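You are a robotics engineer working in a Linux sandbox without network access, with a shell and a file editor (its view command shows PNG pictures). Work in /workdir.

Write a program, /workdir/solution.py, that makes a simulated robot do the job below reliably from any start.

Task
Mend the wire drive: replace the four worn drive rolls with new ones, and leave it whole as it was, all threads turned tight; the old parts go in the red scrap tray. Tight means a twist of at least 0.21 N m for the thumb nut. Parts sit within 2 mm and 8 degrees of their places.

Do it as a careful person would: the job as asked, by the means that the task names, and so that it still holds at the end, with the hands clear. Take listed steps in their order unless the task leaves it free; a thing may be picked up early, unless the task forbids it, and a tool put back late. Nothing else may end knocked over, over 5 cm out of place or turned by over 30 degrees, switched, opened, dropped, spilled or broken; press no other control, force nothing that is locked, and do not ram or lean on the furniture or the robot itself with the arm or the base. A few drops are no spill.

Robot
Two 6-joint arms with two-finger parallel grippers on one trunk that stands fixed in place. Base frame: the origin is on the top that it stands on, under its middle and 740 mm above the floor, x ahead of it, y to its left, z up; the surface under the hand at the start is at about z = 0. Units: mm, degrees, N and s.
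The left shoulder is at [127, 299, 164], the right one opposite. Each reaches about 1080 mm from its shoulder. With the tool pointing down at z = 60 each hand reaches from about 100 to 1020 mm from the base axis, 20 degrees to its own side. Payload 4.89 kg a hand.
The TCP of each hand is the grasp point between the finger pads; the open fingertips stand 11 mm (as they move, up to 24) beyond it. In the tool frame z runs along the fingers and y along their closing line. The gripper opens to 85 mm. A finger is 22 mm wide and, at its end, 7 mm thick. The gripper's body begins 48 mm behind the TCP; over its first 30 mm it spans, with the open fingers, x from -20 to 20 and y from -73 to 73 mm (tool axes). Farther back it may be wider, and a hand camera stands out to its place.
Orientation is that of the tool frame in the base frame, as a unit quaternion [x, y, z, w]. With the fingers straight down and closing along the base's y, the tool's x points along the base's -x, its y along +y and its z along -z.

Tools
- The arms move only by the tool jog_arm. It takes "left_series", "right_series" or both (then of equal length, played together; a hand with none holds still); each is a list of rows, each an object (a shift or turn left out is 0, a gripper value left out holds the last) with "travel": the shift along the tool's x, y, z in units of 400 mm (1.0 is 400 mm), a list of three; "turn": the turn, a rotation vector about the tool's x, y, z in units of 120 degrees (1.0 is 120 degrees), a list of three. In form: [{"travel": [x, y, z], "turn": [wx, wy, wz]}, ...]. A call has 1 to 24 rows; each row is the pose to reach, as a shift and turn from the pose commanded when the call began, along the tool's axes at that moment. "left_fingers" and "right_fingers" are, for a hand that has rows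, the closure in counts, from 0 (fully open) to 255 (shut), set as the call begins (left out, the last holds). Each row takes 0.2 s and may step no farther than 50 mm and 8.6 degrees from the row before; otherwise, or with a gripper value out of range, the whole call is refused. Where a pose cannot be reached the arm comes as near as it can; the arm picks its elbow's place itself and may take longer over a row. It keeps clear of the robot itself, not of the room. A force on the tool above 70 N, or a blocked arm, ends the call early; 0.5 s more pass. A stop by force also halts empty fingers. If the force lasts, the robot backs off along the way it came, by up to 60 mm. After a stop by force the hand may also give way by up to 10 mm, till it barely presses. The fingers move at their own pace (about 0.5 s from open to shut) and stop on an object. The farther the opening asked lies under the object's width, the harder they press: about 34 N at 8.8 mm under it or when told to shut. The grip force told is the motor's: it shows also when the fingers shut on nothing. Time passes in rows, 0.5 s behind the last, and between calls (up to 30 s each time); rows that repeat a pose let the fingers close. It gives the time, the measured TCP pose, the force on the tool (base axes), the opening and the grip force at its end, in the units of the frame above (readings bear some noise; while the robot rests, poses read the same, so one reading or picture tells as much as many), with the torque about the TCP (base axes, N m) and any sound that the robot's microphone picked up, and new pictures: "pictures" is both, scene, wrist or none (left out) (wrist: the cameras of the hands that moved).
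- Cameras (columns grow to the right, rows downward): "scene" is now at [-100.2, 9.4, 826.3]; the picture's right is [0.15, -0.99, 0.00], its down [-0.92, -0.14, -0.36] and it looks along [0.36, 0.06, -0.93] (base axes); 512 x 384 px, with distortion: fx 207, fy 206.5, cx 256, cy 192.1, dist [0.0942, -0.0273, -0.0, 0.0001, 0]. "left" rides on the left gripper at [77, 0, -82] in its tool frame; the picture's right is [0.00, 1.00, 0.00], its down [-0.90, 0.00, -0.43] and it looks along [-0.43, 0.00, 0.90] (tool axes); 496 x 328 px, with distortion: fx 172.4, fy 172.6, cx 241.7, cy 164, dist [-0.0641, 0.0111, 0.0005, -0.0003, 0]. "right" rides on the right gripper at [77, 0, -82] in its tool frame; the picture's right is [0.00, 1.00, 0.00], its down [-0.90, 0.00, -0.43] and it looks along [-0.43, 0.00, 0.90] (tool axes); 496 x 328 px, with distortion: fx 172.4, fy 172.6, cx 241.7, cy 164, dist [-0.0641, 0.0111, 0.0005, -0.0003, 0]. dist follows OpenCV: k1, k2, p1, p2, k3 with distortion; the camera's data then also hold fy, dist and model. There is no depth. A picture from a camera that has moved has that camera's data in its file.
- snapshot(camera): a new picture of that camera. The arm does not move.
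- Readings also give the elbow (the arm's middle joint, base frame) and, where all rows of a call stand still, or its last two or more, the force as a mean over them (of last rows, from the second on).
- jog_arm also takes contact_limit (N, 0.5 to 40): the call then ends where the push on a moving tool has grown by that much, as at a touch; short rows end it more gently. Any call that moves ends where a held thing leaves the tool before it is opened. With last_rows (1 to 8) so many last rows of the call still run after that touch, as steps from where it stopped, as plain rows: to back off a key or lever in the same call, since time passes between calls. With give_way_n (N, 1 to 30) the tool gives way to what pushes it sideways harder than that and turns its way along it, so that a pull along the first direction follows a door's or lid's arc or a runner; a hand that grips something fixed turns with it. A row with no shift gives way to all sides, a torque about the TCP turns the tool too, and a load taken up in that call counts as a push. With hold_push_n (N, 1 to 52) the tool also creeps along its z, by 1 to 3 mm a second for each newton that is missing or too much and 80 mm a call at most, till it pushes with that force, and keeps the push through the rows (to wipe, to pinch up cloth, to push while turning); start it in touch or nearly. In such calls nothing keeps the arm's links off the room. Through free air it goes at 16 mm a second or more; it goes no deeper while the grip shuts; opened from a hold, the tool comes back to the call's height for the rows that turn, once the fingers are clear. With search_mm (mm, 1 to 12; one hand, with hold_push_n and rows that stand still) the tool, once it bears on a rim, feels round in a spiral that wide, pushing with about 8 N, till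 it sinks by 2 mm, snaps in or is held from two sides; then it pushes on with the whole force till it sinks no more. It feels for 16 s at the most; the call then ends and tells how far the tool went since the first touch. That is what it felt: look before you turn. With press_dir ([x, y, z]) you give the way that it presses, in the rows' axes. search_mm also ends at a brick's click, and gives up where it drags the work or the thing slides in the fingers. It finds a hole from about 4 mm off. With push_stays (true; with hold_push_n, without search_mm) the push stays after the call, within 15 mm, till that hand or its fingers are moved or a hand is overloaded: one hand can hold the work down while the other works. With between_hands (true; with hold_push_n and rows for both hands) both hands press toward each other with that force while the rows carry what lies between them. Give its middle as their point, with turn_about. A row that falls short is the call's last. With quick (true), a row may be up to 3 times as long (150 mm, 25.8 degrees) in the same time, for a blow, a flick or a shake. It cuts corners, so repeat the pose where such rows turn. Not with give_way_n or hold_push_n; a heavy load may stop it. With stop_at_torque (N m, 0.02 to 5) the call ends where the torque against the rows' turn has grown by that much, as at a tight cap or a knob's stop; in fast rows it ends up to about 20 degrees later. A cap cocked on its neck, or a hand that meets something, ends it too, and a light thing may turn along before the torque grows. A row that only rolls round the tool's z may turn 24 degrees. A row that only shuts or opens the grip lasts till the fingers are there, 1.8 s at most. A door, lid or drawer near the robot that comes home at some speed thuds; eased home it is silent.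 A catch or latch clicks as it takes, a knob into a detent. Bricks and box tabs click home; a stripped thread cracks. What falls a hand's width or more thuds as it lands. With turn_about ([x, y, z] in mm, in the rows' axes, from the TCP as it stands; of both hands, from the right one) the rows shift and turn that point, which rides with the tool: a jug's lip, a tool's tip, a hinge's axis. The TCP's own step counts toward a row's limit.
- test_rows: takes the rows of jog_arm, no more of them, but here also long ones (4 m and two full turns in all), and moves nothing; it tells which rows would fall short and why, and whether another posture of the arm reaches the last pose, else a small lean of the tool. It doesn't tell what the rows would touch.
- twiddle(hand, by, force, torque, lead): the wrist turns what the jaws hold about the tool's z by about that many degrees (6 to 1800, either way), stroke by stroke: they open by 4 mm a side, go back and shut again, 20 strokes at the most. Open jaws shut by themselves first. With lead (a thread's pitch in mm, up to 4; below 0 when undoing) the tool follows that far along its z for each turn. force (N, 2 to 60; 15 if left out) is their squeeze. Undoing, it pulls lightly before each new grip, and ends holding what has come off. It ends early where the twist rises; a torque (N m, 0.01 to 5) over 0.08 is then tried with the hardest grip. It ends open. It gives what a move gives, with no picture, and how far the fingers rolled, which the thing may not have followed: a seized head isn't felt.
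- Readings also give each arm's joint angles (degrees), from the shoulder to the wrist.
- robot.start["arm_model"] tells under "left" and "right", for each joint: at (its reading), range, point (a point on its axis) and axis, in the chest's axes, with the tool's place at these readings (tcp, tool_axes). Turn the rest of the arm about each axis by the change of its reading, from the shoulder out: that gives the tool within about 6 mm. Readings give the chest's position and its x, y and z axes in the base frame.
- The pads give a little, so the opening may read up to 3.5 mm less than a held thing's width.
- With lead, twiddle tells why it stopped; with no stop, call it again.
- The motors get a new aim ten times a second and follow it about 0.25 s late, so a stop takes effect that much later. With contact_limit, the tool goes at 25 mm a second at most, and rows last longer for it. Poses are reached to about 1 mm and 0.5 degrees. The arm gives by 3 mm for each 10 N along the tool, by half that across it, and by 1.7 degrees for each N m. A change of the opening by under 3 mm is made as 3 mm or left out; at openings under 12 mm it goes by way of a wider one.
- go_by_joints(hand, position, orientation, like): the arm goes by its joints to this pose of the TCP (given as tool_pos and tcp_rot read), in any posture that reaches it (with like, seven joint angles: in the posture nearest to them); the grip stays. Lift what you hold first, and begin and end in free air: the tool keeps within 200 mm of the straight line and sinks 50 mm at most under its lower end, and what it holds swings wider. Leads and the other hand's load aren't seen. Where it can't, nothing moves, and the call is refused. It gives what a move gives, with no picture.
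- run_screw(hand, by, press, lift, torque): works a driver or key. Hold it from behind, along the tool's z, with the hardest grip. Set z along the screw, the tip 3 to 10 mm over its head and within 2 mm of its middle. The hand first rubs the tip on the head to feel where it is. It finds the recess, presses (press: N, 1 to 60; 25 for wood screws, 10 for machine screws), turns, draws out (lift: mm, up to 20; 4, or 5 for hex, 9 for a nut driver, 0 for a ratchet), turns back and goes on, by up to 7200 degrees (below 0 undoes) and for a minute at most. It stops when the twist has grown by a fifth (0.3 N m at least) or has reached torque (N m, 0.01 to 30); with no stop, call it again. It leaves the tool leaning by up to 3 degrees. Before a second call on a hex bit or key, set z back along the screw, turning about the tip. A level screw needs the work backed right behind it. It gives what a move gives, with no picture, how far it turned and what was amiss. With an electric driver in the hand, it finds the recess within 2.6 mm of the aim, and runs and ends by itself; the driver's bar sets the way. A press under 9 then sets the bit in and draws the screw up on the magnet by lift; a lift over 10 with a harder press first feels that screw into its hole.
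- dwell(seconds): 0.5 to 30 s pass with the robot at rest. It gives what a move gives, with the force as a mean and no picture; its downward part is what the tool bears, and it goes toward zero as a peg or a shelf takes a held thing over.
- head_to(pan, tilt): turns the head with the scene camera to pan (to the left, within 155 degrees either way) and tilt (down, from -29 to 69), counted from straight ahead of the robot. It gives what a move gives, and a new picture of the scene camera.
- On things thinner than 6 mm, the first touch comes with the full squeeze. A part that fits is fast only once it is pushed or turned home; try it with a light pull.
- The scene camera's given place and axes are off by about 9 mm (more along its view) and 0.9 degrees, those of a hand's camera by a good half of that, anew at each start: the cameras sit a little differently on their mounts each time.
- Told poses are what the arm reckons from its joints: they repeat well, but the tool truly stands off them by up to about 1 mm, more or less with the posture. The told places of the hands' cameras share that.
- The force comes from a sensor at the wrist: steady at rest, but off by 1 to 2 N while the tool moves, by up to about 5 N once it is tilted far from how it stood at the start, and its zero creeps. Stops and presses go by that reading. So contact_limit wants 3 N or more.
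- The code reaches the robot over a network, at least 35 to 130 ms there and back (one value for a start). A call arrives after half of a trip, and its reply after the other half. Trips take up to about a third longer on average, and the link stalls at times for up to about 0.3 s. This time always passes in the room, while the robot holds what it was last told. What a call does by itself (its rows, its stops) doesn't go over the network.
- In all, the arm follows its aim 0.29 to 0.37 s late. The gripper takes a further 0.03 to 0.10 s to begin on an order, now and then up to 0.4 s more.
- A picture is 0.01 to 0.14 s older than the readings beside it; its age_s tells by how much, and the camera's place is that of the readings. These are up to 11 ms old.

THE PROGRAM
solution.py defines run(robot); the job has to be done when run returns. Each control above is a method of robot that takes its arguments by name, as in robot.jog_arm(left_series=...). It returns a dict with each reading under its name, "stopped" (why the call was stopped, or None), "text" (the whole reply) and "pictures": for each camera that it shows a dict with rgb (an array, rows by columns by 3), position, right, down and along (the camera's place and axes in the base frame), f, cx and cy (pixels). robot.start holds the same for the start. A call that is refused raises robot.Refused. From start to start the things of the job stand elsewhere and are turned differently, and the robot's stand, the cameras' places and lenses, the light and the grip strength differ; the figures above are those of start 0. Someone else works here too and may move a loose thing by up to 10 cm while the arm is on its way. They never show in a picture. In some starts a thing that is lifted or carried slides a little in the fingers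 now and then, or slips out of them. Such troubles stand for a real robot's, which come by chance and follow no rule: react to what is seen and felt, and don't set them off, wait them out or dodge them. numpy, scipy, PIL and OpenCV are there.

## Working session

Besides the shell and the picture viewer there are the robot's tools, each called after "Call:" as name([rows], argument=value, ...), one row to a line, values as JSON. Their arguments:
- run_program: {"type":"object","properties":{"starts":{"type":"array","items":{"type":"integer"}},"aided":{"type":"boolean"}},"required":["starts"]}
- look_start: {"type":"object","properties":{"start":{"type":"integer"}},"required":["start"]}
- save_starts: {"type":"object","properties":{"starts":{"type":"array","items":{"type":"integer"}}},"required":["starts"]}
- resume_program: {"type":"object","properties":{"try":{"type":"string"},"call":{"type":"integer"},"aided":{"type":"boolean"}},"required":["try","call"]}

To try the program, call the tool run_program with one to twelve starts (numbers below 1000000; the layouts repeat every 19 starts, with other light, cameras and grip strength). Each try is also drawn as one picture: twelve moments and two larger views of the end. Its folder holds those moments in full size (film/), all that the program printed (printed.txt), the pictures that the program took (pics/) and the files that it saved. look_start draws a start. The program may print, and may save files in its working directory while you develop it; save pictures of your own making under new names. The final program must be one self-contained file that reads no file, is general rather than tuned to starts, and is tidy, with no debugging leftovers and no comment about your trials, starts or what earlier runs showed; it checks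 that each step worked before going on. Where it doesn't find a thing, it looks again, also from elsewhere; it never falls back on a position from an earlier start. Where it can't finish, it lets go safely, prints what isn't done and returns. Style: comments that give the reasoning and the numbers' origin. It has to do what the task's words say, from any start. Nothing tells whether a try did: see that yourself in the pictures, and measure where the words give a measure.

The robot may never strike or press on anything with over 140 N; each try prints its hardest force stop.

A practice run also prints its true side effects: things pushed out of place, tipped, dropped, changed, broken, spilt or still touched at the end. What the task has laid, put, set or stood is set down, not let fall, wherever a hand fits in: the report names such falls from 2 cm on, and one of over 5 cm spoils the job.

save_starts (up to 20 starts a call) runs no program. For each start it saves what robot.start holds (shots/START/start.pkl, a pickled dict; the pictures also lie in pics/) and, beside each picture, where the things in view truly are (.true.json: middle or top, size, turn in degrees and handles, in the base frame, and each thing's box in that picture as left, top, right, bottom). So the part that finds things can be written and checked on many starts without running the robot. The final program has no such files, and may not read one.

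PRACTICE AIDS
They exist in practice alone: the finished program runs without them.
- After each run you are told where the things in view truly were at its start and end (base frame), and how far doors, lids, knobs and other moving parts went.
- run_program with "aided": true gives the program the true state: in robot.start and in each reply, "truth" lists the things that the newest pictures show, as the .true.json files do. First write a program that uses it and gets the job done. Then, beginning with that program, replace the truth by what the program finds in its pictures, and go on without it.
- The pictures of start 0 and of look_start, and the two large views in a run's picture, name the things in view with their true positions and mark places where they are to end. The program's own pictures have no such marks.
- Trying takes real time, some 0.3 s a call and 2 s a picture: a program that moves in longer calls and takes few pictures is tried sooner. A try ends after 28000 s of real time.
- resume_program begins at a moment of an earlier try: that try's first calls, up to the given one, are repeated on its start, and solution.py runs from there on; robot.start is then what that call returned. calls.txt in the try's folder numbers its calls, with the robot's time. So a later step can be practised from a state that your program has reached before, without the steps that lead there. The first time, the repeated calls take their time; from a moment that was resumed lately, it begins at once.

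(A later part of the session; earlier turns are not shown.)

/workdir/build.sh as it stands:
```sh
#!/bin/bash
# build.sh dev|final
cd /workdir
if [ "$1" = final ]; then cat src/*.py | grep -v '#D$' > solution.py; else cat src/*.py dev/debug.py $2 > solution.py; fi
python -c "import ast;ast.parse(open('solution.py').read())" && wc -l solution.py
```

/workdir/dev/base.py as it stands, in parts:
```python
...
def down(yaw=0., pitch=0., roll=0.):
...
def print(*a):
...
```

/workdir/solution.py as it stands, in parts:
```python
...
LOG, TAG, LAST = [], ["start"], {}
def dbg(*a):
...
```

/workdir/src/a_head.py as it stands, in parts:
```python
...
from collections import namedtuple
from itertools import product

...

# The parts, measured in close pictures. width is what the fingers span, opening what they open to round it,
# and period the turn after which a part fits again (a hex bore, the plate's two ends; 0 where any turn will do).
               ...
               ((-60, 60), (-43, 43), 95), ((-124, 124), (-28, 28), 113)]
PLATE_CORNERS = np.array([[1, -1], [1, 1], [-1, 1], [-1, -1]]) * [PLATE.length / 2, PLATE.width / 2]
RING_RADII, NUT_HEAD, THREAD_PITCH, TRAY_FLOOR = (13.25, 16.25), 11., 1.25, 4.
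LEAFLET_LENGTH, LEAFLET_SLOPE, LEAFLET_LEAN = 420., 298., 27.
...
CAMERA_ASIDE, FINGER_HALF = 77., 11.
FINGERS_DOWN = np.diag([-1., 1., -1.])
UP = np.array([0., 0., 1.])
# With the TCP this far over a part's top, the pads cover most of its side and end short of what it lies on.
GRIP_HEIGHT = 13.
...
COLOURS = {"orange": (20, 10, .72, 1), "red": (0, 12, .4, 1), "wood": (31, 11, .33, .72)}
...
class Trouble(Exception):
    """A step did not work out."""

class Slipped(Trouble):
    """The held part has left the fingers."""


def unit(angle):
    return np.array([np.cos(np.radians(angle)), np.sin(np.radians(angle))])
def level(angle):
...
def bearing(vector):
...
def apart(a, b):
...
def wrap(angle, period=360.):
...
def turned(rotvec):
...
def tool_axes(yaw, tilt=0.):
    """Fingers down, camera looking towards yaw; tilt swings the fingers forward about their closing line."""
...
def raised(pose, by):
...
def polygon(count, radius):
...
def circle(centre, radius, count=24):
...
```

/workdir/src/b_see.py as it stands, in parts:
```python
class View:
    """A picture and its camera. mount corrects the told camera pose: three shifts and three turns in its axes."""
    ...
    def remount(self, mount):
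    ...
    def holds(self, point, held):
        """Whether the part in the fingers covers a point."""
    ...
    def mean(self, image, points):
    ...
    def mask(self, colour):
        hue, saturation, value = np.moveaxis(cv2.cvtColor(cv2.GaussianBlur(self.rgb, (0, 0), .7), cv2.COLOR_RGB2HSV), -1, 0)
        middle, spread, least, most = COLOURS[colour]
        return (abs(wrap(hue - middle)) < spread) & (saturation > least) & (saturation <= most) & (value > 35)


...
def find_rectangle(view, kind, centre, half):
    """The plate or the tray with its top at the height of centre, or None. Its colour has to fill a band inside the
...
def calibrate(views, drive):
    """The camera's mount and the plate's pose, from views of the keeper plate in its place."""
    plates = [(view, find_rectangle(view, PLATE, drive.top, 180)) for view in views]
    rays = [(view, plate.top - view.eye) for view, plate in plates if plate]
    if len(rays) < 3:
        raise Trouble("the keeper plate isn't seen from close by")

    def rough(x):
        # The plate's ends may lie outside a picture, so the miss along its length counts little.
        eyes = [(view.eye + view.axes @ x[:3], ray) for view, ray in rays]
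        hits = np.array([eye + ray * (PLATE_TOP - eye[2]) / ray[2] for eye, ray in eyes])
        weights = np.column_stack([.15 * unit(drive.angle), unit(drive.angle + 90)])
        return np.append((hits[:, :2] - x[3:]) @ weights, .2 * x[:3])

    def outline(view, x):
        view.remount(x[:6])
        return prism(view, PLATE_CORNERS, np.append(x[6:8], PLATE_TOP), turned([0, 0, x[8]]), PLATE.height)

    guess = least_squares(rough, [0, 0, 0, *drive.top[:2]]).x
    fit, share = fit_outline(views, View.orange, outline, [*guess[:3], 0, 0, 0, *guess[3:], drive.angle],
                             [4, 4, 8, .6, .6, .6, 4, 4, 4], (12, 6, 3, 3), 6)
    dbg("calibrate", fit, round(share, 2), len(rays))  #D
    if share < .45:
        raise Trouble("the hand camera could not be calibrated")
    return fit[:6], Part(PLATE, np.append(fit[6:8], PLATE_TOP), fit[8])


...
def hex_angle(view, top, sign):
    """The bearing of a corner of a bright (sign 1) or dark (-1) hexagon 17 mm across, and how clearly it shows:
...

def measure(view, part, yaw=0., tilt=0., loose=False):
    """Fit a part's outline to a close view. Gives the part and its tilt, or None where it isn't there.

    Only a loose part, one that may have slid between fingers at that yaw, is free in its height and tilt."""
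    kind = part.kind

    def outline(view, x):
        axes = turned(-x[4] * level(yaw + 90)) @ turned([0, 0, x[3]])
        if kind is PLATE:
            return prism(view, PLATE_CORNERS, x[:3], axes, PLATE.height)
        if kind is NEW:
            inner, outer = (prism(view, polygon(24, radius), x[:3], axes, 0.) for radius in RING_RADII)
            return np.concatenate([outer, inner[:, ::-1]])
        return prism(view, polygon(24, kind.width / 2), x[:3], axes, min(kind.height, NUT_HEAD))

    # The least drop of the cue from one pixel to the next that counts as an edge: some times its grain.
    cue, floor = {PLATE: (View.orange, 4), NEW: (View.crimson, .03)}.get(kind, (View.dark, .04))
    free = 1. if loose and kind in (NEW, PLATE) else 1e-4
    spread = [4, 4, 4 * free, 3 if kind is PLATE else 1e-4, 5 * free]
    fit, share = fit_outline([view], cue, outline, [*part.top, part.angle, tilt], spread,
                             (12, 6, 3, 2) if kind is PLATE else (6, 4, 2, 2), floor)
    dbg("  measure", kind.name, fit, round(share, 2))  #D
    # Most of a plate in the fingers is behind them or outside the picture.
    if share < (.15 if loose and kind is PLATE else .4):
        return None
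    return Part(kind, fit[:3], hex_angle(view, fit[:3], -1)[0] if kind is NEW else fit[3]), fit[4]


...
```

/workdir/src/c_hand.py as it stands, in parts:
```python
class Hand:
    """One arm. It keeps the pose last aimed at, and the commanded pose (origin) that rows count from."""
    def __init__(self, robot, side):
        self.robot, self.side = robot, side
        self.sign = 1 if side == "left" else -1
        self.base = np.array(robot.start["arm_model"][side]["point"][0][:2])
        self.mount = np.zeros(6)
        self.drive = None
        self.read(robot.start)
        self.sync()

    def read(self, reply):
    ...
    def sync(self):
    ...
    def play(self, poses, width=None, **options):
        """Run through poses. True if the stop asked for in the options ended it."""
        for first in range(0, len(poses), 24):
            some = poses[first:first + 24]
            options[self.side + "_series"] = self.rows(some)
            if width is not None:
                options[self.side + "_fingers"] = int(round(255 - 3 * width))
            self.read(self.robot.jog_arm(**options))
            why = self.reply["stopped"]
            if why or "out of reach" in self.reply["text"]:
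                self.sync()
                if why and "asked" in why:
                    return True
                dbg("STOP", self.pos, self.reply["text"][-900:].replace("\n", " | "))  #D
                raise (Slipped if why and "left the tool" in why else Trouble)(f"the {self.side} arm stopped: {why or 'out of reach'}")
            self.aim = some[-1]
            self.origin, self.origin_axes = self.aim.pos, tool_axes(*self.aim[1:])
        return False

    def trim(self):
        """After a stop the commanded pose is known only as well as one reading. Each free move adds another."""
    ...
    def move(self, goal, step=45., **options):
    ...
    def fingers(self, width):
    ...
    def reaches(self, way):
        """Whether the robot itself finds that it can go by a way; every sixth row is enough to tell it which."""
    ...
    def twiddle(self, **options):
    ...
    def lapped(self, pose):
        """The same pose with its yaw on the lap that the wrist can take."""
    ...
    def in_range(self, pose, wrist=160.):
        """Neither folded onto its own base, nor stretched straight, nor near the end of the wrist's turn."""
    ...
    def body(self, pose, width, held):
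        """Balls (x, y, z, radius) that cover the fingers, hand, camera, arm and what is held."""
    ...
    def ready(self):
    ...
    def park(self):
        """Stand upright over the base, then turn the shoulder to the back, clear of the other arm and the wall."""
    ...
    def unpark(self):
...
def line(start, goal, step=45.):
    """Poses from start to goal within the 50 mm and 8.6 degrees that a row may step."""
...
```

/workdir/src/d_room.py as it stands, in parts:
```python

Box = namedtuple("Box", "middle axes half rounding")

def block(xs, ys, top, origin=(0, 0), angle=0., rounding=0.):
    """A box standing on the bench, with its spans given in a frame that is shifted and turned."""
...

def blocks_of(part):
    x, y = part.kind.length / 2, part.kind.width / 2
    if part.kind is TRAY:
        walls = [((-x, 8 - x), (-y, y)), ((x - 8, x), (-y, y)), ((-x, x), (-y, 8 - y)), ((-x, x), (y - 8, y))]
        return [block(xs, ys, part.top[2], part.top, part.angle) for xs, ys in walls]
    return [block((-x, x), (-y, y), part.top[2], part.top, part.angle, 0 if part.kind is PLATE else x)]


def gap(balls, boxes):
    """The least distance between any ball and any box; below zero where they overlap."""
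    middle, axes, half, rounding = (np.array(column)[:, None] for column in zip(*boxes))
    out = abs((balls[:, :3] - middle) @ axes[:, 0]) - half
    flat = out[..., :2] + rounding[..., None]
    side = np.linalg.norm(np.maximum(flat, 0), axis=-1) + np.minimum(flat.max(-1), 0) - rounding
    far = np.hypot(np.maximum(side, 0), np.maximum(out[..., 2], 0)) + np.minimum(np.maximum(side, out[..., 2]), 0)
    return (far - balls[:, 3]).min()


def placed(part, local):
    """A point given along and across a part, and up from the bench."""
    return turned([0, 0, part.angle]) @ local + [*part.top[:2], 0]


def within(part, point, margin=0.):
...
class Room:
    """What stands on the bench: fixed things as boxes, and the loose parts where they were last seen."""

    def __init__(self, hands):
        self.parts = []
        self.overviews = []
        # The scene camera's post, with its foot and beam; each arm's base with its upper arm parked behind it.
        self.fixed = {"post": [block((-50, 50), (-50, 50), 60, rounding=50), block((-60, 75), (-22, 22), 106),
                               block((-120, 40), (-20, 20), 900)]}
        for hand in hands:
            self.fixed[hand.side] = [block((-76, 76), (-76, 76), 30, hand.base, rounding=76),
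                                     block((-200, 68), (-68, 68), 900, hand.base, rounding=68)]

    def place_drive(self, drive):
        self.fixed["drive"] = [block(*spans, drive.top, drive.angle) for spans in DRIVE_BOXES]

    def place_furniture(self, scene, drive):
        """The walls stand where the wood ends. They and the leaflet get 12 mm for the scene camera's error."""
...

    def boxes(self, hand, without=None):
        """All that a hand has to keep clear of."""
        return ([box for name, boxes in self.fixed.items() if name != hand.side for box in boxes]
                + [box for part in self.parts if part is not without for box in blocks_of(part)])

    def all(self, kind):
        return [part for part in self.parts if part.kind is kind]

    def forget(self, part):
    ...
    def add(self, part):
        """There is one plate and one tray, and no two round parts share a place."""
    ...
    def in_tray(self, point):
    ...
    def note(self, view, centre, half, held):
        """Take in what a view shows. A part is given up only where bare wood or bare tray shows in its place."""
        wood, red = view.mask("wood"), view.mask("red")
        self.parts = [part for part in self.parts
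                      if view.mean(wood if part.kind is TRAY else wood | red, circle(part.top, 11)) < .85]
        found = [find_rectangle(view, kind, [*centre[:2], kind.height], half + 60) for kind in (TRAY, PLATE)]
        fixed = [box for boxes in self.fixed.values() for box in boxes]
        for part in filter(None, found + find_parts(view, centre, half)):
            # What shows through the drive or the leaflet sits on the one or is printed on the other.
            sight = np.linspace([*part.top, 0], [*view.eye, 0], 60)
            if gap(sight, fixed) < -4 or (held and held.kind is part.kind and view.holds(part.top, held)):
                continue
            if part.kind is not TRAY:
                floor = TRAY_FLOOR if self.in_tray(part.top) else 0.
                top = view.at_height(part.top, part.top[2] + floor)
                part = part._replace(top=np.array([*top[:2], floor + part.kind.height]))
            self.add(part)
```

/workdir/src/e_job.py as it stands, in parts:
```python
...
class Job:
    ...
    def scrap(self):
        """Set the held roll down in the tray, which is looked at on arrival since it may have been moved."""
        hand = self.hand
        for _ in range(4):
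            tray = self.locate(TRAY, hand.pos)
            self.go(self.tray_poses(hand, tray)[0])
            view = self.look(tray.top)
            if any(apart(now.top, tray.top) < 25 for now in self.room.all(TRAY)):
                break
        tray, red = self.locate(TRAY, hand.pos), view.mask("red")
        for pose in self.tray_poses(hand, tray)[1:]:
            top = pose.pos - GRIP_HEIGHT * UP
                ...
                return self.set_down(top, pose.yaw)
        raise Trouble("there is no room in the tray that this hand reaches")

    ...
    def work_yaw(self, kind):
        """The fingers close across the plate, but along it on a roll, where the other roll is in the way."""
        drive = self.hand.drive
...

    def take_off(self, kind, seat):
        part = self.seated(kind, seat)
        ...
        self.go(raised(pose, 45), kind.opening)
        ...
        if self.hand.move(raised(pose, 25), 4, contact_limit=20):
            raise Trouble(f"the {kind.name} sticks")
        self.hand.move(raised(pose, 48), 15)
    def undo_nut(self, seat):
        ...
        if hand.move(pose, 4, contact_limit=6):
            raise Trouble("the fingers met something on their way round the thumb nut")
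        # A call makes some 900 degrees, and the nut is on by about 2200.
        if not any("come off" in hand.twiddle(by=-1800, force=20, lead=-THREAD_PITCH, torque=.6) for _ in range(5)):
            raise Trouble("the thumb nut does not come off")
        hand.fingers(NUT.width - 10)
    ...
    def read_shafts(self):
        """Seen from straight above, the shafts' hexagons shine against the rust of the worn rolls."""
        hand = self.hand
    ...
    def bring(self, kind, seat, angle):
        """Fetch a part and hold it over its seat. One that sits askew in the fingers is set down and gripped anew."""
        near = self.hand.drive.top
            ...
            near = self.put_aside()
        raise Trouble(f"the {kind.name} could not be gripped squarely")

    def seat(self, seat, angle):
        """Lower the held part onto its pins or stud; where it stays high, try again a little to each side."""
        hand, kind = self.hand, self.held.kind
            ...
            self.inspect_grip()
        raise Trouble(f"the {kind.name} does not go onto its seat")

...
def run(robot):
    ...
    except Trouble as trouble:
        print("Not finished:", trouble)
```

```bash
cd /workdir && cp -r src src_v1 && python - <<'E'
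def sub(f,a,b,n=1):
    s=open(f).read(); assert s.count(a)>=1,(f,a); open(f,'w').write(s.replace(a,b,n))
A,B,C,D='src/a_head.py','src/b_see.py','src/c_hand.py','src/d_room.py'
s=open(A).read()
a=s.index('# The parts, measured'); b=s.index('PLATE_CORNERS =')
s=s[:a]+'''# The parts, measured in close pictures. width is what the fingers span, rim the height of the side they press on,
# opening what they open to round it, and period the turn after which a part fits again (0 where any turn will do).
Kind = namedtuple("Kind", "name length width height rim opening period")
NEW = Kind("new roll", 40., 40., 12., 12., 52., 60)
WORN = Kind("worn roll", 40., 40., 12., 12., 52., 0)
NUT = Kind("thumb nut", 29.5, 29.5, 18., 11., 46., 0)
PLATE = Kind("keeper plate", 216., 56., 8., 8., 70., 180)
TRAY = Kind("scrap tray", 170., 130., 30., 30., 0., 180)
UP = np.array([0., 0., 1.])
# A part: the middle of its top face, the bearing of its length or of a corner of its bore, and where that face looks.
Part = namedtuple("Part", "kind top angle normal", defaults=[UP])
# A pose of the hand: see tool_axes.
Pose = namedtuple("Pose", "pos yaw tilt")
# A part in the fingers: its top in the tool's axes, its angle less the yaw, and the tilt that holds it upright.
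Held = namedtuple("Held", "kind offset turn tilt")

# The drive, from the plate's middle: along the plate, across it towards the robot, and up from the bench.
PLATE_TOP = 95.
PLATE_SEAT = (0, 0, PLATE_TOP)
NUT_SEATS = [(along, 0, 113.) for along in (-92, 92)]
ROLL_SEATS = [(along, across, 86.) for along in (-38, 38) for across in (20.5, -20.5)]
# Its base, deck, motor, gears, wire guides, posts, studs, shafts and pins: spans along and across, and top.
DRIVE_BOXES = [((-124, 124), (-115, 58), 4), ((-110, 110), (-60, 52), 60), ((-112, 32), (-108, -60), 52),
               ((-60, 60), (-43, 48), 74), ((-124, 124), (-3, 3), 83)]
DRIVE_BOXES += [((along - half, along + half), (across - half, across + half), top)
                for seats, steps in ((NUT_SEATS, ((12, 87), (4, 106))), (ROLL_SEATS, ((9, 86), (3, 94))))
                for along, across, _ in seats for half, top in steps]
'''+s[b:]
s=s.replace('RING_RADII, NUT_HEAD, THREAD_PITCH, TRAY_FLOOR = (13.25, 16.25), 11., 1.25, 4.','RING_RADII, THREAD_PITCH, TRAY_FLOOR = (13.25, 16.25), 1.25, 4.')
s=s.replace('FINGERS_DOWN = np.diag([-1., 1., -1.])\nUP = np.array([0., 0., 1.])\n','FINGERS_DOWN = np.diag([-1., 1., -1.])\n')
s=s.replace('''

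class Slipped(Trouble):
    """The held part has left the fingers."""
''','')
s+='''

def middle(part):
    """The middle of what the fingers take hold of."""
    return part.top - part.normal * part.kind.rim / 2


def lean(part, yaw):
    """The tilt at which a hand with that yaw stands square on a part's top."""
    return bearing([part.normal[2], -part.normal @ level(yaw)])
'''
open(A,'w').write(s)
sub(B,'min(kind.height, NUT_HEAD)','kind.rim')
sub(B,'''        middle, spread, least, most = COLOURS[colour]
        return (abs(wrap(hue - middle)) < spread)''','''        usual, spread, least, most = COLOURS[colour]
        return (abs(wrap(hue - usual)) < spread)''')
sub(C,'''        self.drive = None
''','''        self.drive = self.held = None
''')
sub(C,'''                raise (Slipped if why and "left the tool" in why else Trouble)(f"the {self.side} arm stopped: {why or 'out of reach'}")
            self.aim = some[-1]
            self.origin, self.origin_axes = self.aim.pos, tool_axes(*self.aim[1:])
        return False
''','''                raise Trouble(f"the {self.side} arm {why or 'fell short'}")
            self.aim = some[-1]
            self.origin, self.origin_axes = self.aim.pos, tool_axes(*self.aim[1:])
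            if self.has_lost_hold():
                raise Trouble(f"the {self.held.kind.name} has left the fingers")
        return False

    def has_lost_hold(self):
        """Empty fingers close by the 10 mm that they are set under the part's width."""
        return self.held and self.width < self.held.kind.width - 6
''')
s=open(D).read()
a=s.index('def blocks_of'); b=s.index('def placed')
s=s[:a]+'''def blocks_of(part):
    x, y = part.kind.length / 2, part.kind.width / 2
    if part.kind is TRAY:
        walls = [((-x, 6 - x), (-y, y)), ((x - 6, x), (-y, y)), ((-x, x), (-y, 6 - y)), ((-x, x), (y - 6, y))]
        return [block(xs, ys, part.top[2], part.top, part.angle) for xs, ys in walls]
    return [block((-x, x), (-y, y), part.top[2], part.top, part.angle, 0 if part.kind is PLATE else x)]


def gaps(points, boxes):
    """How far each point is from the nearest box; below zero inside one."""
    centre, axes, half, rounding = (np.array(column)[:, None] for column in zip(*boxes))
    out = abs((points - centre) @ axes[:, 0]) - half
    flat = out[..., :2] + rounding[..., None]
    side = np.linalg.norm(np.maximum(flat, 0), axis=-1) + np.minimum(flat.max(-1), 0) - rounding
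    far = np.hypot(np.maximum(side, 0), np.maximum(out[..., 2], 0)) + np.minimum(np.maximum(side, out[..., 2]), 0)
    return far.min(0)


def gap(balls, boxes):
    return (gaps(balls[:, :3], boxes) - balls[:, 3]).min()


'''+s[b:]
s=s.replace('"Box", "middle axes','"Box", "centre axes')
s=s.replace('''    """What stands on the bench: fixed things as boxes, and the loose parts where they were last seen."""''','''    """Fixed things as boxes, the kind of part on each of the drive's seats, and the loose parts as last seen."""''')
s=s.replace('''        self.parts = []
        self.overviews = []
''','''        self.parts = []
        self.overviews = []
        self.drive = None
        self.fitted = {PLATE_SEAT: PLATE, **dict.fromkeys(NUT_SEATS, NUT), **dict.fromkeys(ROLL_SEATS, WORN)}
''')
s=s.replace('''    def place_drive(self, drive):
''','''    def place_drive(self, drive):
        self.drive = drive
''')
a=s.index('    def boxes('); b=s.index('    def all(')
s=s[:a]+'''    def standing(self, side=None):
        """The boxes of all that isn't loose, but for the arm of one side."""
        fitted = [Part(kind, placed(self.drive, seat), self.drive.angle) for seat, kind in self.fitted.items()]
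        return sum([boxes for name, boxes in self.fixed.items() if name != side] + list(map(blocks_of, fitted)), [])

    def boxes(self, hand, without=None):
        """All that a hand has to keep clear of."""
        return sum((blocks_of(part) for part in self.parts if part is not without), self.standing(hand.side))

'''+s[b:]
s=s.replace('''        fixed = [box for boxes in self.fixed.values() for box in boxes]
''','')
s=s.replace('''            sight = np.linspace([*part.top, 0], [*view.eye, 0], 60)
            if gap(sight, fixed) < -4 or (held and held.kind is part.kind and view.holds(part.top, held)):''','''            behind = gaps(np.linspace(part.top, view.eye, 60), self.standing()).min() < -4
            if behind or (held and held.kind is part.kind and view.holds(part.top, held)):''')
open(D,'w').write(s)
E
rm src/e_job.py
cat > src/e_move.py <<'E'


def at(pose, point, z):
    return pose._replace(pos=np.array([*point[:2], z]))


class Mover:
    """Moves the working hand about the bench, and looks with its camera."""

    def __init__(self, robot):
        self.robot = robot
        self.hands = [Hand(robot, "left"), Hand(robot, "right")]
        self.hand = None
        self.room = Room(self.hands)

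    def switch(self, hand):
        if hand is not self.hand:
            if self.hand:
                self.withdraw()
                self.hand.park()
            self.hand = hand
            hand.unpark()

    def withdraw(self):
        self.go(Pose(placed(self.room.drive, [0, 0, 300]), 0., 0.))
        self.hand.ready()

    def clearance(self, hand, poses, width, held=None, without=None):
        if not all(hand.in_range(pose) for pose in poses):
            return -np.inf
        return gap(np.vstack([hand.body(pose, width, held) for pose in poses]), self.room.boxes(hand, without))

    def ways(self, start, goal):
        """Straight, or up, over and down at one of three heights, with a detour at most."""
        detours = [self.room.drive.top, (start.pos[0], goal.pos[1]), (goal.pos[0], start.pos[1])]
        halfway = Pose(None, (start.yaw + goal.yaw) / 2, 0.)
        heights = sorted({max(start.pos[2], goal.pos[2], z) for z in (0, 165, 330)})
        return [[goal]] + [[at(start, start.pos, z), *via, at(goal, goal.pos, z), goal]
                           for z in heights for via in [[]] + [[at(halfway, point, z)] for point in detours]]

    def carrying_ways(self, start, goal):
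        """A part that falls on an edge bounces away, while one that falls a little way onto the bench stays there.
        So it is best carried out of the drive by the nearest side, and then low round it."""
        kind, drive, boxes = self.hand.held.kind, self.room.drive, self.room.boxes(self.hand)
        low, high = sorted((start, goal), key=lambda pose: pose.pos[2])
        end, front, back = 148 + kind.length / 2, 72 + kind.width / 2, -126 - kind.width / 2
        along, across, _ = (high.pos - drive.top) @ turned([0, 0, drive.angle])
        corners = [placed(drive, [*xy, 0]) for xy in product((-end, end), (front, back))]
        ways = self.ways(start, goal)
        for door in (along, front), (along, front + 30), (along, back), (-end, across), (end, across):
            door = placed(drive, [*door, 0])
            for via in [[]] + [[corner] for corner in corners]:
                way = [high, at(high, door, high.pos[2])] + [at(high, xy, low.pos[2]) for xy in [door] + via] + [low]
                ways.append(way[1:] if high is start else way[-2::-1])

        def risk(way):
            path = np.array([pose.pos for a, b in zip([start] + way, way) for pose in line(a, b, 10.)])
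            return path[:, 2] @ np.where(gaps(path * [1, 1, 0], boxes) < kind.width / 2, 5, 1)

        return sorted(ways, key=risk)

    def go(self, goal, width=None):
        """Go by the best way that is clear."""
        hand = self.hand
        start, goal = hand.aim, hand.lapped(goal)
        boxes, widest = self.room.boxes(hand), max(hand.width, width or 0)

        def room_at(pose):
            return gap(hand.body(pose, widest, hand.held), boxes) if hand.in_range(pose, 172) else -50.

        def is_clear(way, slack):
            # 10 mm to spare, but less next to an end that has less itself.
            return all(room_at(pose) + slack > min(10, *(room + .1 * apart(pose.pos, end.pos) for end, room in ends))
                       for a, b in zip([start] + way, way) for pose in line(a, b, 10.)) and hand.reaches(way)

        ends = [(pose, room_at(pose)) for pose in (start, goal)]
        ways = self.carrying_ways(start, goal) if hand.held else self.ways(start, goal)
        way = next((way for slack, way in product((1, 8), ways) if is_clear(way, slack)), None)
        dbg("  go", hand.side[0], [(*p.pos.round().astype(int).tolist(), round(p.yaw)) for p in way or [goal]], round(goal.tilt), [round(float(r), 1) for _, r in ends])  #D
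        if not way:
            raise Trouble("there is no clear way")
        for pose in way:
            if pose is goal or np.linalg.norm(pose.pos - hand.aim.pos) + abs(pose.yaw - hand.aim.yaw) > 1:
                hand.move(pose, width=width)
                hand.trim()

    def go_to_first(self, poses):
        """Go to the first of some poses that has room round it, with empty fingers opened out of the picture."""
        hand = self.hand
        for pose in poses:
            if self.clearance(hand, [pose], 85, hand.held) > 10 and hand.reaches([at(pose, pose.pos, 200), pose]):
                with suppress(Trouble):
                    self.go(pose, None if hand.held else 85)
                    return True
        return False

    def over(self, point, z, yaw):
        """The pose that puts the camera straight above a point."""
        return self.hand.lapped(Pose(np.array([*point[:2], z]) + CAMERA_ASIDE * level(yaw), yaw, 0.))

    def look(self, centre, half=200):
        view = self.hand.view()
        self.room.note(view, centre, half, self.hand.held)
        dbg("  parts", [(p.kind.name[0], *p.top[:2].round().astype(int).tolist(), round(p.angle)) for p in self.room.parts])  #D
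        return view

    def look_from_all_sides(self, point, distance, z):
        views = []
        for side in np.array([-135, -45, 45, 135]) * (1 if self.hand.aim.yaw < 0 else -1):
            tries = product((z, z + 40, z + 90), (distance, distance / 2), (side, side - 30, side + 30))
            if self.go_to_first(self.over(point - back * level(yaw), height, yaw) for height, back, yaw in tries):
                views.append(self.hand.view())
        return views

    def survey(self, enough):
        """Look over the bench from one high place after another, till enough is found."""
        self.room.overviews = []
        for spot in (-200, 0), (0, 110), (250, 50), (150, -170), (-120, -150), (-200, 130), (400, -50), (250, 160):
            spot = placed(self.room.drive, [*spot, 0])
            if self.go_to_first(self.over(spot, 320, yaw) for yaw in (0, 90, -90, 180)):
                self.room.overviews.append(self.look(spot, 380))
                if enough():
                    return True
        return False

    def get_bearings(self):
        for hand in self.hands:
            hand.park()
        for pan in (0, 30, -30):
            scene = View(self.robot.head_to(pan=pan, tilt=66)["pictures"]["scene"])
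            seen = find_rectangle(scene, PLATE, [350, 0, PLATE_TOP], 500)
            if seen:
                break
        else:
            raise Trouble("the wire drive isn't to be seen")
        LOG.append(dict(side="scene", pic=scene.picture, tag="scene"))  #D
        room = self.room
        room.place_drive(seen)
        for hand in self.hands:
            self.switch(hand)
            if not any(self.calibrate_hand(z) for z in (160, 180, 200)):
                raise Trouble(f"the {hand.side} camera could not be calibrated")
        # The scene camera is off by more than the hands' are now: turn it till it shows the plate where they do.
        rays = [(part.top - scene.eye) @ scene.axes for part in (seen, room.drive)]
        scene.remount(np.append(np.zeros(3), np.degrees(np.cross(*rays) / (rays[0] @ rays[1]))))
        room.place_furniture(scene, room.drive)
        self.survey(lambda: len(room.overviews) >= 3 and len(room.all(NEW)) >= 4 and room.all(TRAY))

    def calibrate_hand(self, z):
        """Views from two heights and with the wrist turned all ways tell the camera's errors from the plate's place."""
        hand, drive = self.hand, self.room.drive
        self.go(self.over(drive.top, 300, drive.angle - 90))
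        views = [hand.view()]
        drive = find_rectangle(views[0], PLATE, drive.top, 250) or drive
        for along, turn in hand.sign * np.array([(-72, 90), (-72, 0), (72, 0), (72, -90), (0, -180)]):
            self.go(self.over(placed(drive, [along, 0, 0]), z, drive.angle - 90 + turn))
            views.append(hand.view())
        found = calibrate(views, drive)
        if found:
            hand.mount, hand.drive = found
            self.room.place_drive(hand.drive)
        return bool(found)
E
cat > src/f_grip.py <<'E'


# The look before a grip is taken from this far above it: the fingers are then higher than anything loose.
HOVER = 50.
# A part is carried with its underside this high: just clear of the tray's rim.
CARRY = 41.


def grip_pose(part, yaw, tilt=0.):
    """The part's side is to meet the pads 5 mm from their tips. A leaning pad dips one corner, so the part goes
    towards that corner, and the pad is raised by as much as it still dips."""
    cos, sin = unit(tilt)
    aside = 6 * sin / cos
    dip = 5 * cos + (FINGER_HALF - abs(aside)) * abs(sin) - 5
    spot = middle(part) + abs(part.normal[2]) * (part.kind.rim / 2 - 4 + dip) * UP
    return Pose(spot - tool_axes(yaw, tilt) @ [aside, 0, GRIP_HEIGHT + 4], yaw, tilt)


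class Handler(Mover):
    """Grips loose parts and sets them down."""

    def __init__(self, robot):
        super().__init__(robot)
        self.failed_grips = []
        self.astray = None

    def lose(self, kind, point, why):
        self.astray = kind, point
        return Trouble(f"the {kind.name} {why}")

    def locate(self, kind, near):
        """The part of a kind that is nearest to a place. Worn rolls count only outside the tray."""
        def wanted():
            return [part for part in self.room.all(kind) if kind is not WORN or not self.room.in_tray(part.top)]

        if wanted() or self.survey(wanted):
            return min(wanted(), key=lambda part: apart(part.top, near))
        raise Trouble("the scrap tray isn't to be seen") if kind is TRAY else self.lose(kind, near, "isn't to be seen")

    def choose_grip(self, part, turn=None):
        """Switch to the best hand for a part and give its pose. Where there is room that is upright, and with the
        part's angle at turn from the yaw, so that it can be fitted without being gripped anew."""
        kind, options = part.kind, []
        twists = np.arange(0, 360, 180 if kind is PLATE else 15)
        for hand, tilt, twist in product(self.hands, (0, 15, -15, 30, -30, 45, -45), twists):
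            yaw = part.angle - (turn or 0) + twist
            # Across a part that leans, the fingers have to close level.
            if kind is not PLATE and abs(part.normal @ level(yaw + 90)) > .2:
                continue
            pose = hand.lapped(grip_pose(part, yaw, tilt))
            room = self.clearance(hand, [raised(pose, z) for z in (0, 20, HOVER)], kind.opening, without=part)
            if room > -4:
                indirect = turn is not None and (tilt or (kind.period and twist % kind.period))
                failures = sum(apart(pose.pos, pos) < 10 and abs(wrap(yaw - old, 180)) < 25
                               for pos, old, _ in self.failed_grips)
                cost = (100 * bool(indirect) + abs(tilt) + 50 * (hand is not self.hand) + 150 * failures
                        + 3 * max(15 - room, 0) + 50 * max(2 - room, 0) + abs(pose.yaw - self.hand.aim.yaw) / 10)
                options.append((cost, hand, pose))
        for cost, hand, pose in sorted(options, key=lambda option: option[0]):
            self.switch(hand)
            if hand.reaches([raised(hand.aim, 100), raised(pose, 150), pose]):
                dbg("  grip", hand.side, round(cost), pose.pos, round(pose.yaw), pose.tilt, len(options))  #D
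                return pose
            dbg("  unreachable", hand.side, round(cost), pose.pos, round(pose.yaw), pose.tilt)  #D
        raise Trouble(f"no hand can get at the {kind.name}")

    def pick(self, kind, near, turn=0.):
        """Pick a loose part up. It may have been moved since it was seen, so the grip rests on a last close look."""
        for _ in range(8):
            part = self.locate(kind, near)
            rough = self.choose_grip(part, turn)
            hand, near = self.hand, part.top
            self.go(raised(rough, HOVER), kind.opening)
            part = self.confirm(part)
            if not part:
                continue
            pose = self.choose_grip(part, turn)
            if self.hand is hand and apart(pose.pos, rough.pos) < 10 and abs(pose.yaw - rough.yaw) < 12:
                self.go(raised(pose, HOVER - 20))
                self.grasp(part, pose)
                self.inspect_grip(bore=kind is NEW)
                hand.move(raised(pose, CARRY), 15)
                return
        raise Trouble(f"the {kind.name} could not be pinned down")

    def confirm(self, part):
        """Look at a part from where the hand is. Gives it as measured, or None if it isn't there."""
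        view = self.look(part.top)
        there = [other for other in self.room.all(part.kind) if apart(other.top, part.top) < 24]
        if not there:
            return None
        self.room.forget(there[0])
        exact = measure(view, there[0])
        if exact:
            self.room.add(exact)
        return exact

    def grasp(self, part, pose):
        hand, kind = self.hand, part.kind
        if hand.move(pose, 4, contact_limit=6) and hand.pos[2] > pose.pos[2] + 2.5:
            self.failed_grips.append(pose)
            raise Trouble(f"the fingers met something on their way round the {kind.name}")
        # 10 mm under the part's width gives the full squeeze; the pads then give by up to 3.5 mm.
        hand.fingers(kind.width - 10)
        dbg("  grasp", kind.name, hand.pos - pose.pos, hand.width)  #D
        if abs(hand.width - kind.width) > 4.5:
            self.failed_grips.append(pose)
            raise Trouble(f"the fingers did not close on the {kind.name}")
        self.hold(part)

    def hold(self, part):
        hand = self.hand
        offset = (part.top - hand.pos) @ hand.axes * [1, 0, 1]
        turn = 0. if part.kind is PLATE else part.angle - hand.yaw
        hand.held = Held(part.kind, offset, turn, wrap(hand.aim.tilt - lean(part, hand.yaw)))
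        self.room.forget(part)

    def inspect_grip(self, bore=False):
        """Measure the part in the fingers, and give how far it is from where it was taken to be.
        A roll's bore shows its angle only over the bare bench."""
        hand, held = self.hand, self.hand.held
        normal = -tool_axes(hand.yaw, hand.tilt - held.tilt)[:, 2]
        guess = Part(held.kind, hand.pos + hand.axes @ held.offset, hand.yaw + held.turn, normal)
        part = measure(hand.view(), guess, hand.yaw, loose=True)
        if not part:
            return np.inf
        turn = part.angle - hand.yaw if bore else held.turn
        hand.held = Held(held.kind, (part.top - hand.pos) @ hand.axes, turn, hand.tilt - lean(part, hand.yaw))
        dbg("  held", hand.held.offset, round(wrap(turn, held.kind.period or 360), 2), round(hand.held.tilt, 2), "moved", hand.held.offset - held.offset)  #D
        return np.linalg.norm(hand.held.offset - held.offset)

    def pose_for(self, part, yaw):
        """The pose that brings the held part to a place."""
        held = self.hand.held
        tilt = wrap(held.tilt + lean(part, yaw))
        return self.hand.lapped(Pose(part.top - tool_axes(yaw, tilt) @ held.offset, yaw, tilt))

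    def release(self, rise=HOVER):
        hand, kind = self.hand, self.hand.held.kind
        hand.held = None
        hand.fingers(kind.width + 8)
        hand.move(raised(hand.aim, rise), 15)

    def lower(self, part, yaw):
        """Lower the held part to a place, till it bears."""
        hand, pose = self.hand, self.pose_for(part, yaw)
        self.go(raised(pose, CARRY))
        if not hand.move(raised(pose, 8), 5, contact_limit=8):
            hand.move(raised(pose, -12), 1.5, contact_limit=6)
        dbg("  set down", hand.pos - pose.pos, round(pose.tilt))  #D
        if hand.pos[2] > pose.pos[2] + 12:
            raise Trouble(f"something lies where the {part.kind.name} was to go")

    def set_down(self, part, yaw):
        self.lower(part, yaw)
        self.room.add(part._replace(angle=yaw + self.hand.held.turn))
        self.release()

    def stages(self, spot, yaw):
        """How the held part is to lie on a spot of the bench, one way after the other till it is upright. The hand
        can lean by 45 degrees either way, so each new grip turns it by a quarter."""
        kind, tilt = self.hand.held.kind, self.hand.held.tilt
        quarters = round(abs(tilt) / 92)
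        for quarter in range(quarters, -1, -1):
            normal = -tool_axes(yaw, -90 * quarter * np.sign(tilt))[:, 2]
            z = (kind.height - kind.rim / 2, kind.width / 2, kind.rim / 2)[quarter]
            yield Part(kind, np.array([*spot[:2], z]) + normal * kind.rim / 2, yaw, normal)

    def free_spot(self):
        """Bare bench near the hand and the drive, with room to grip this part and its neighbours from any side."""
        hand, kind, drive = self.hand, self.hand.held.kind, self.room.drive
        spots = [placed(drive, [*xy, 0]) for xy in product(np.arange(-300, 460, 15.), np.arange(-255, 220, 15.))]
        spots.sort(key=lambda spot: apart(spot, drive.top) + apart(spot, hand.pos))
        boxes = self.room.boxes(hand)
        for margin, spot in product((30, 15), spots):
            yaws = [hand.lapped(Pose(spot, drive.angle + turn, 0.)).yaw for turn in (0, 90, 180, 270)]
            for yaw in sorted(yaws, key=lambda yaw: abs(yaw - hand.aim.yaw)):
                ends = (kind.length - kind.width) / 2 * level(yaw)
                spine = np.linspace(spot - ends, spot + ends, 7 if kind is PLATE else 1)
                if self.room.in_tray(spot) or gaps(spine, boxes).min() < kind.width / 2 + margin:
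                    continue
                stages = list(self.stages(spot, yaw))
                poses = [self.pose_for(part, yaw) for part in stages] + [grip_pose(stages[-1], yaw)]
                poses += [grip_pose(part, yaw, -45 * np.sign(hand.held.tilt)) for part in stages[:-1]]
                poses = [raised(pose, z) for pose in poses for z in (HOVER, 0)]
                if (self.clearance(hand, poses, kind.opening) > 10 and self.room.is_bare(spine, kind.width / 2 + 15)
                        and hand.reaches([raised(poses[0], 80)] + poses)):
                    return spot, yaw
        raise Trouble(f"there is no free spot for the {kind.name}")

    def put_aside(self):
        """Set the held part down upright on the bench, and see that it stays so. Gives where."""
        hand, kind = self.hand, self.hand.held.kind
        spot, yaw = self.free_spot()
        for _ in range(3):
            self.go(raised(self.pose_for(next(self.stages(spot, yaw)), yaw), CARRY))
            self.look(spot)
            planned = spot
            spot, yaw = self.free_spot()
            if apart(spot, planned) < 70:
                break
        tilt = -45 * np.sign(hand.held.tilt)
        *between, upright = self.stages(spot, yaw)
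        self.astray = kind, spot
        for part in between:
            self.lower(part, yaw)
            self.release(8)
            hand.move(raised(grip_pose(part, yaw, tilt), 10))
            self.grasp(part, grip_pose(part, yaw, tilt))
            hand.move(raised(hand.aim, CARRY), 15)
        self.set_down(upright, yaw)
        self.go(raised(grip_pose(upright, yaw), HOVER))
        if not self.confirm(upright):
            raise Trouble(f"the {kind.name} doesn't lie as it was set down")
        self.astray = None
        return spot

    def search(self, kind, near):
        """Find a part that has gone astray, however it lies: look round where it was lost, then round the drive."""
        views, tried = [], []
        for spot in [near] + [placed(self.room.drive, [*xy, 0]) for xy in ((0, 130), (-230, 0), (230, 0), (0, -150))]:
            views += self.look_from_all_sides(spot, 110, 220)
            for place in suspects(views, kind, self.room, tried):
                tried.append(place)
                z = place[2] + (130 if kind is PLATE else 65)
                part = fit_stray(self.look_from_all_sides(place, 90, z), kind, place, self.room)
                if part:
                    return part
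        raise Trouble(f"the {kind.name} is lost")

    def retrieve(self):
        """Take up the part that has gone astray, unless it lies upright on the bench, where it is as good as any."""
        kind, near = self.astray
        part = self.search(kind, near)
        dbg("  stray", kind.name, middle(part), part.normal)  #D
        self.astray = kind, part.top
        if part.normal[2] > .99 and part.top[2] < kind.height + 2.5 and not self.room.in_tray(part.top):
            self.room.add(Part(kind, np.array([*part.top[:2], kind.height]), part.angle))
        else:
            pose = self.choose_grip(part)
            self.go(raised(pose, HOVER), kind.opening)
            self.grasp(part, pose)
            self.astray = None
            self.hand.move(raised(pose, CARRY), 4, contact_limit=15)
        self.astray = None
E
cat > src/g_job.py <<'E'


# How far over its seat a part first meets the pins or studs, and how far the nut then goes down its thread.
ENTRY = {NEW: 20., WORN: 20., PLATE: 19., NUT: 3.5}
THREAD_LENGTH = 7.7


class Job(Handler):
    """The steps of the job. Each can be begun again after trouble, and goes on from what is done of it."""

    def __init__(self, robot):
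        super().__init__(robot)
        self.shaft_angles = {}

    def seated(self, kind, seat):
        drive = self.hand.drive
        return Part(kind, placed(drive, seat), self.shaft_angles.get(seat, drive.angle))

    def work_yaw(self, kind):
        """The fingers close across the plate, but along it on a roll, where the other roll is in the way."""
        hand, drive = self.hand, self.hand.drive
        poses = [hand.lapped(Pose(drive.top, drive.angle + turn - 90 * (kind is not PLATE), 0.)) for turn in (0, 180)]
        return min((pose.yaw for pose in poses if hand.in_range(pose, 140)), key=lambda yaw: abs(yaw - hand.aim.yaw))

    def take_off(self, seat):
        hand, kind = self.hand, self.room.fitted[seat]
        part = self.seated(kind, seat)
        pose = grip_pose(part, self.work_yaw(kind))
        self.go(raised(pose, 35), kind.opening)
        self.grasp(part, pose)
        del self.room.fitted[seat]
        if hand.move(raised(pose, ENTRY[kind] + 12), 4, contact_limit=20):
            hand.move(pose, 4, contact_limit=6)
            self.room.fitted[seat] = kind
            self.release()
            raise Trouble(f"the {kind.name} sticks")

    def unscrew(self, seat):
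        hand, nut = self.hand, self.seated(NUT, seat)
        pose = grip_pose(nut, self.work_yaw(NUT))
        self.go(raised(pose, 25), NUT.opening)
        if hand.move(pose, 4, contact_limit=6):
            raise Trouble("the fingers met something on their way round the thumb nut")
        # A call makes some 900 degrees, and the nut is on by about 2200.
        if not any("come off" in hand.twiddle(by=-1800, force=20, lead=-THREAD_PITCH, torque=.6) for _ in range(5)):
            raise Trouble("the thumb nut does not come off")
        del self.room.fitted[seat]
        self.hold(nut._replace(top=hand.pos - GRIP_HEIGHT * UP))
        hand.fingers(NUT.width - 10)
        hand.move(raised(hand.aim, 10), 6)

    def remove(self, seat):
        if seat in self.room.fitted:
            (self.unscrew if seat in NUT_SEATS else self.take_off)(seat)
        if self.hand.held:
            self.put_aside()

    def read_shafts(self):
        """Seen from straight above, the shafts' hexagons shine against the rust of the worn rolls."""
        hand = self.hand
        for seats in ROLL_SEATS[:2], ROLL_SEATS[2:]:
            self.go(self.over(placed(hand.drive, np.mean(seats, 0)), 160, hand.drive.angle - 90), 85)
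            view = hand.view()
            for seat in seats:
                self.shaft_angles[seat] = hex_angle(view, placed(hand.drive, seat), 1)[0]
        dbg("  shafts", np.array(list(self.shaft_angles.values())))  #D

    def check_tray(self):
        """Look into the tray, wherever it has got to. Gives it, and the worn rolls in it."""
        for _ in range(4):
            tray = self.locate(TRAY, self.hand.pos)
            tries = product((150, 200, 260), sorted(wrap(tray.angle + np.arange(4) * 90), key=abs))
            self.go_to_first(self.over(tray.top - 32 * level(yaw), z, yaw) for z, yaw in tries)
            self.room.forget(tray)
            self.look(tray.top)
            for now in self.room.all(TRAY):
                if apart(now.top, tray.top) < 25:
                    return now, [part for part in self.room.all(WORN) if within(now, part.top)]
        raise Trouble("the scrap tray could not be pinned down")

    def tray_spots(self, hand, tray):
        """Free places in the tray, each with a yaw at which a hand gets there. Four that leave room for each other
        come first."""
        corners = list(product((32, -32), (28, -28)))
        for xy in corners + list(product(range(-52, 53, 13), range(-32, 33, 16))):
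            roll = Part(WORN, placed(tray, [*xy, TRAY_FLOOR + WORN.height]), 0.)
            if gaps([roll.top], self.room.boxes(hand))[0] > WORN.width / 2 + 5:
                poses = [hand.lapped(grip_pose(roll, tray.angle + turn)) for turn in range(0, 360, 45)]
                for pose in sorted(poses, key=lambda pose: abs(pose.yaw - self.hand.aim.yaw)):
                    if self.clearance(hand, [pose, raised(pose, CARRY)], WORN.width + 8) > 5:
                        yield roll, pose.yaw
                        break

    def scrap(self, seat):
        """Bring a worn roll to the tray. The tray may be moved meanwhile, so its floor is looked for on arrival."""
        tray, scrapped = self.check_tray()
        while len(scrapped) <= ROLL_SEATS.index(seat):
            if self.hand.held and abs(wrap(self.hand.held.tilt, 180)) > 20:
                self.put_aside()
            if not self.hand.held:
                hands = sorted(self.hands, key=lambda hand: hand is not self.hand)
                self.switch(max(hands, key=lambda hand: min(len(list(self.tray_spots(hand, tray))), 2)))
                self.take_off(seat) if seat in self.room.fitted else self.pick(WORN, tray.top)
            hand = self.hand
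            # Either face of a worn roll may be up.
            hand.held = Held(WORN, GRIP_HEIGHT * UP, 0., wrap(hand.held.tilt, 180))
            for roll, yaw in self.tray_spots(hand, tray):
                if hand.reaches([raised(self.pose_for(roll, yaw), z) for z in (100, 0)]):
                    break
            else:
                self.put_aside()
                raise Trouble("there is no room in the tray that this hand reaches")
            self.go(raised(self.pose_for(roll, yaw), CARRY))
            view = hand.view()
            floor = [point for point in circle(roll.top - WORN.height * UP, 24) if not view.holds(point, hand.held)]
            dbg("  floor", len(floor), view.mean(view.mask("red"), np.array(floor)))  #D
            if view.mean(view.mask("red"), np.array(floor)) < .6:
                raise Trouble("the scrap tray isn't where it was")
            self.set_down(roll, yaw)
            tray, scrapped = self.check_tray()

    def bring(self, kind, seat):
        """Fetch a part and hold it over its seat. One that sits askew in the fingers is set down and gripped anew."""
        near = self.put_aside() if self.hand.held else placed(self.room.drive, seat)
        for _ in range(5):
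            turn = self.seated(kind, seat).angle - self.work_yaw(kind)
            self.pick(kind, near, turn)
            hand = self.hand
            # The guide tubes beside the rolls leave the fingers 9 degrees either way.
            if abs(hand.held.tilt) < 4 and (kind is not NEW or abs(wrap(turn - hand.held.turn, 60)) < 9):
                self.go(raised(self.pose_for(self.seated(kind, seat), self.work_yaw(kind)), ENTRY[kind] + 12))
                # A nut has no mark to tell its height by, so any slide of it is too much.
                if self.inspect_grip() < (1.2 if kind is NUT else 6) and abs(hand.held.tilt) < 4:
                    return
            near = self.put_aside()
        raise Trouble(f"the {kind.name} could not be gripped squarely")

    def lower_onto(self, seat):
        """Lower the held part onto its pins or stud; where it stays high, try again a little to each side."""
        hand, kind = self.hand, self.hand.held.kind
        part, yaw = self.seated(kind, seat), self.work_yaw(kind)
        yaw += wrap(part.angle - hand.held.turn - yaw, kind.period) if kind.period else 0.
        swing = {NEW: 5., PLATE: .5, NUT: 0.}[kind]
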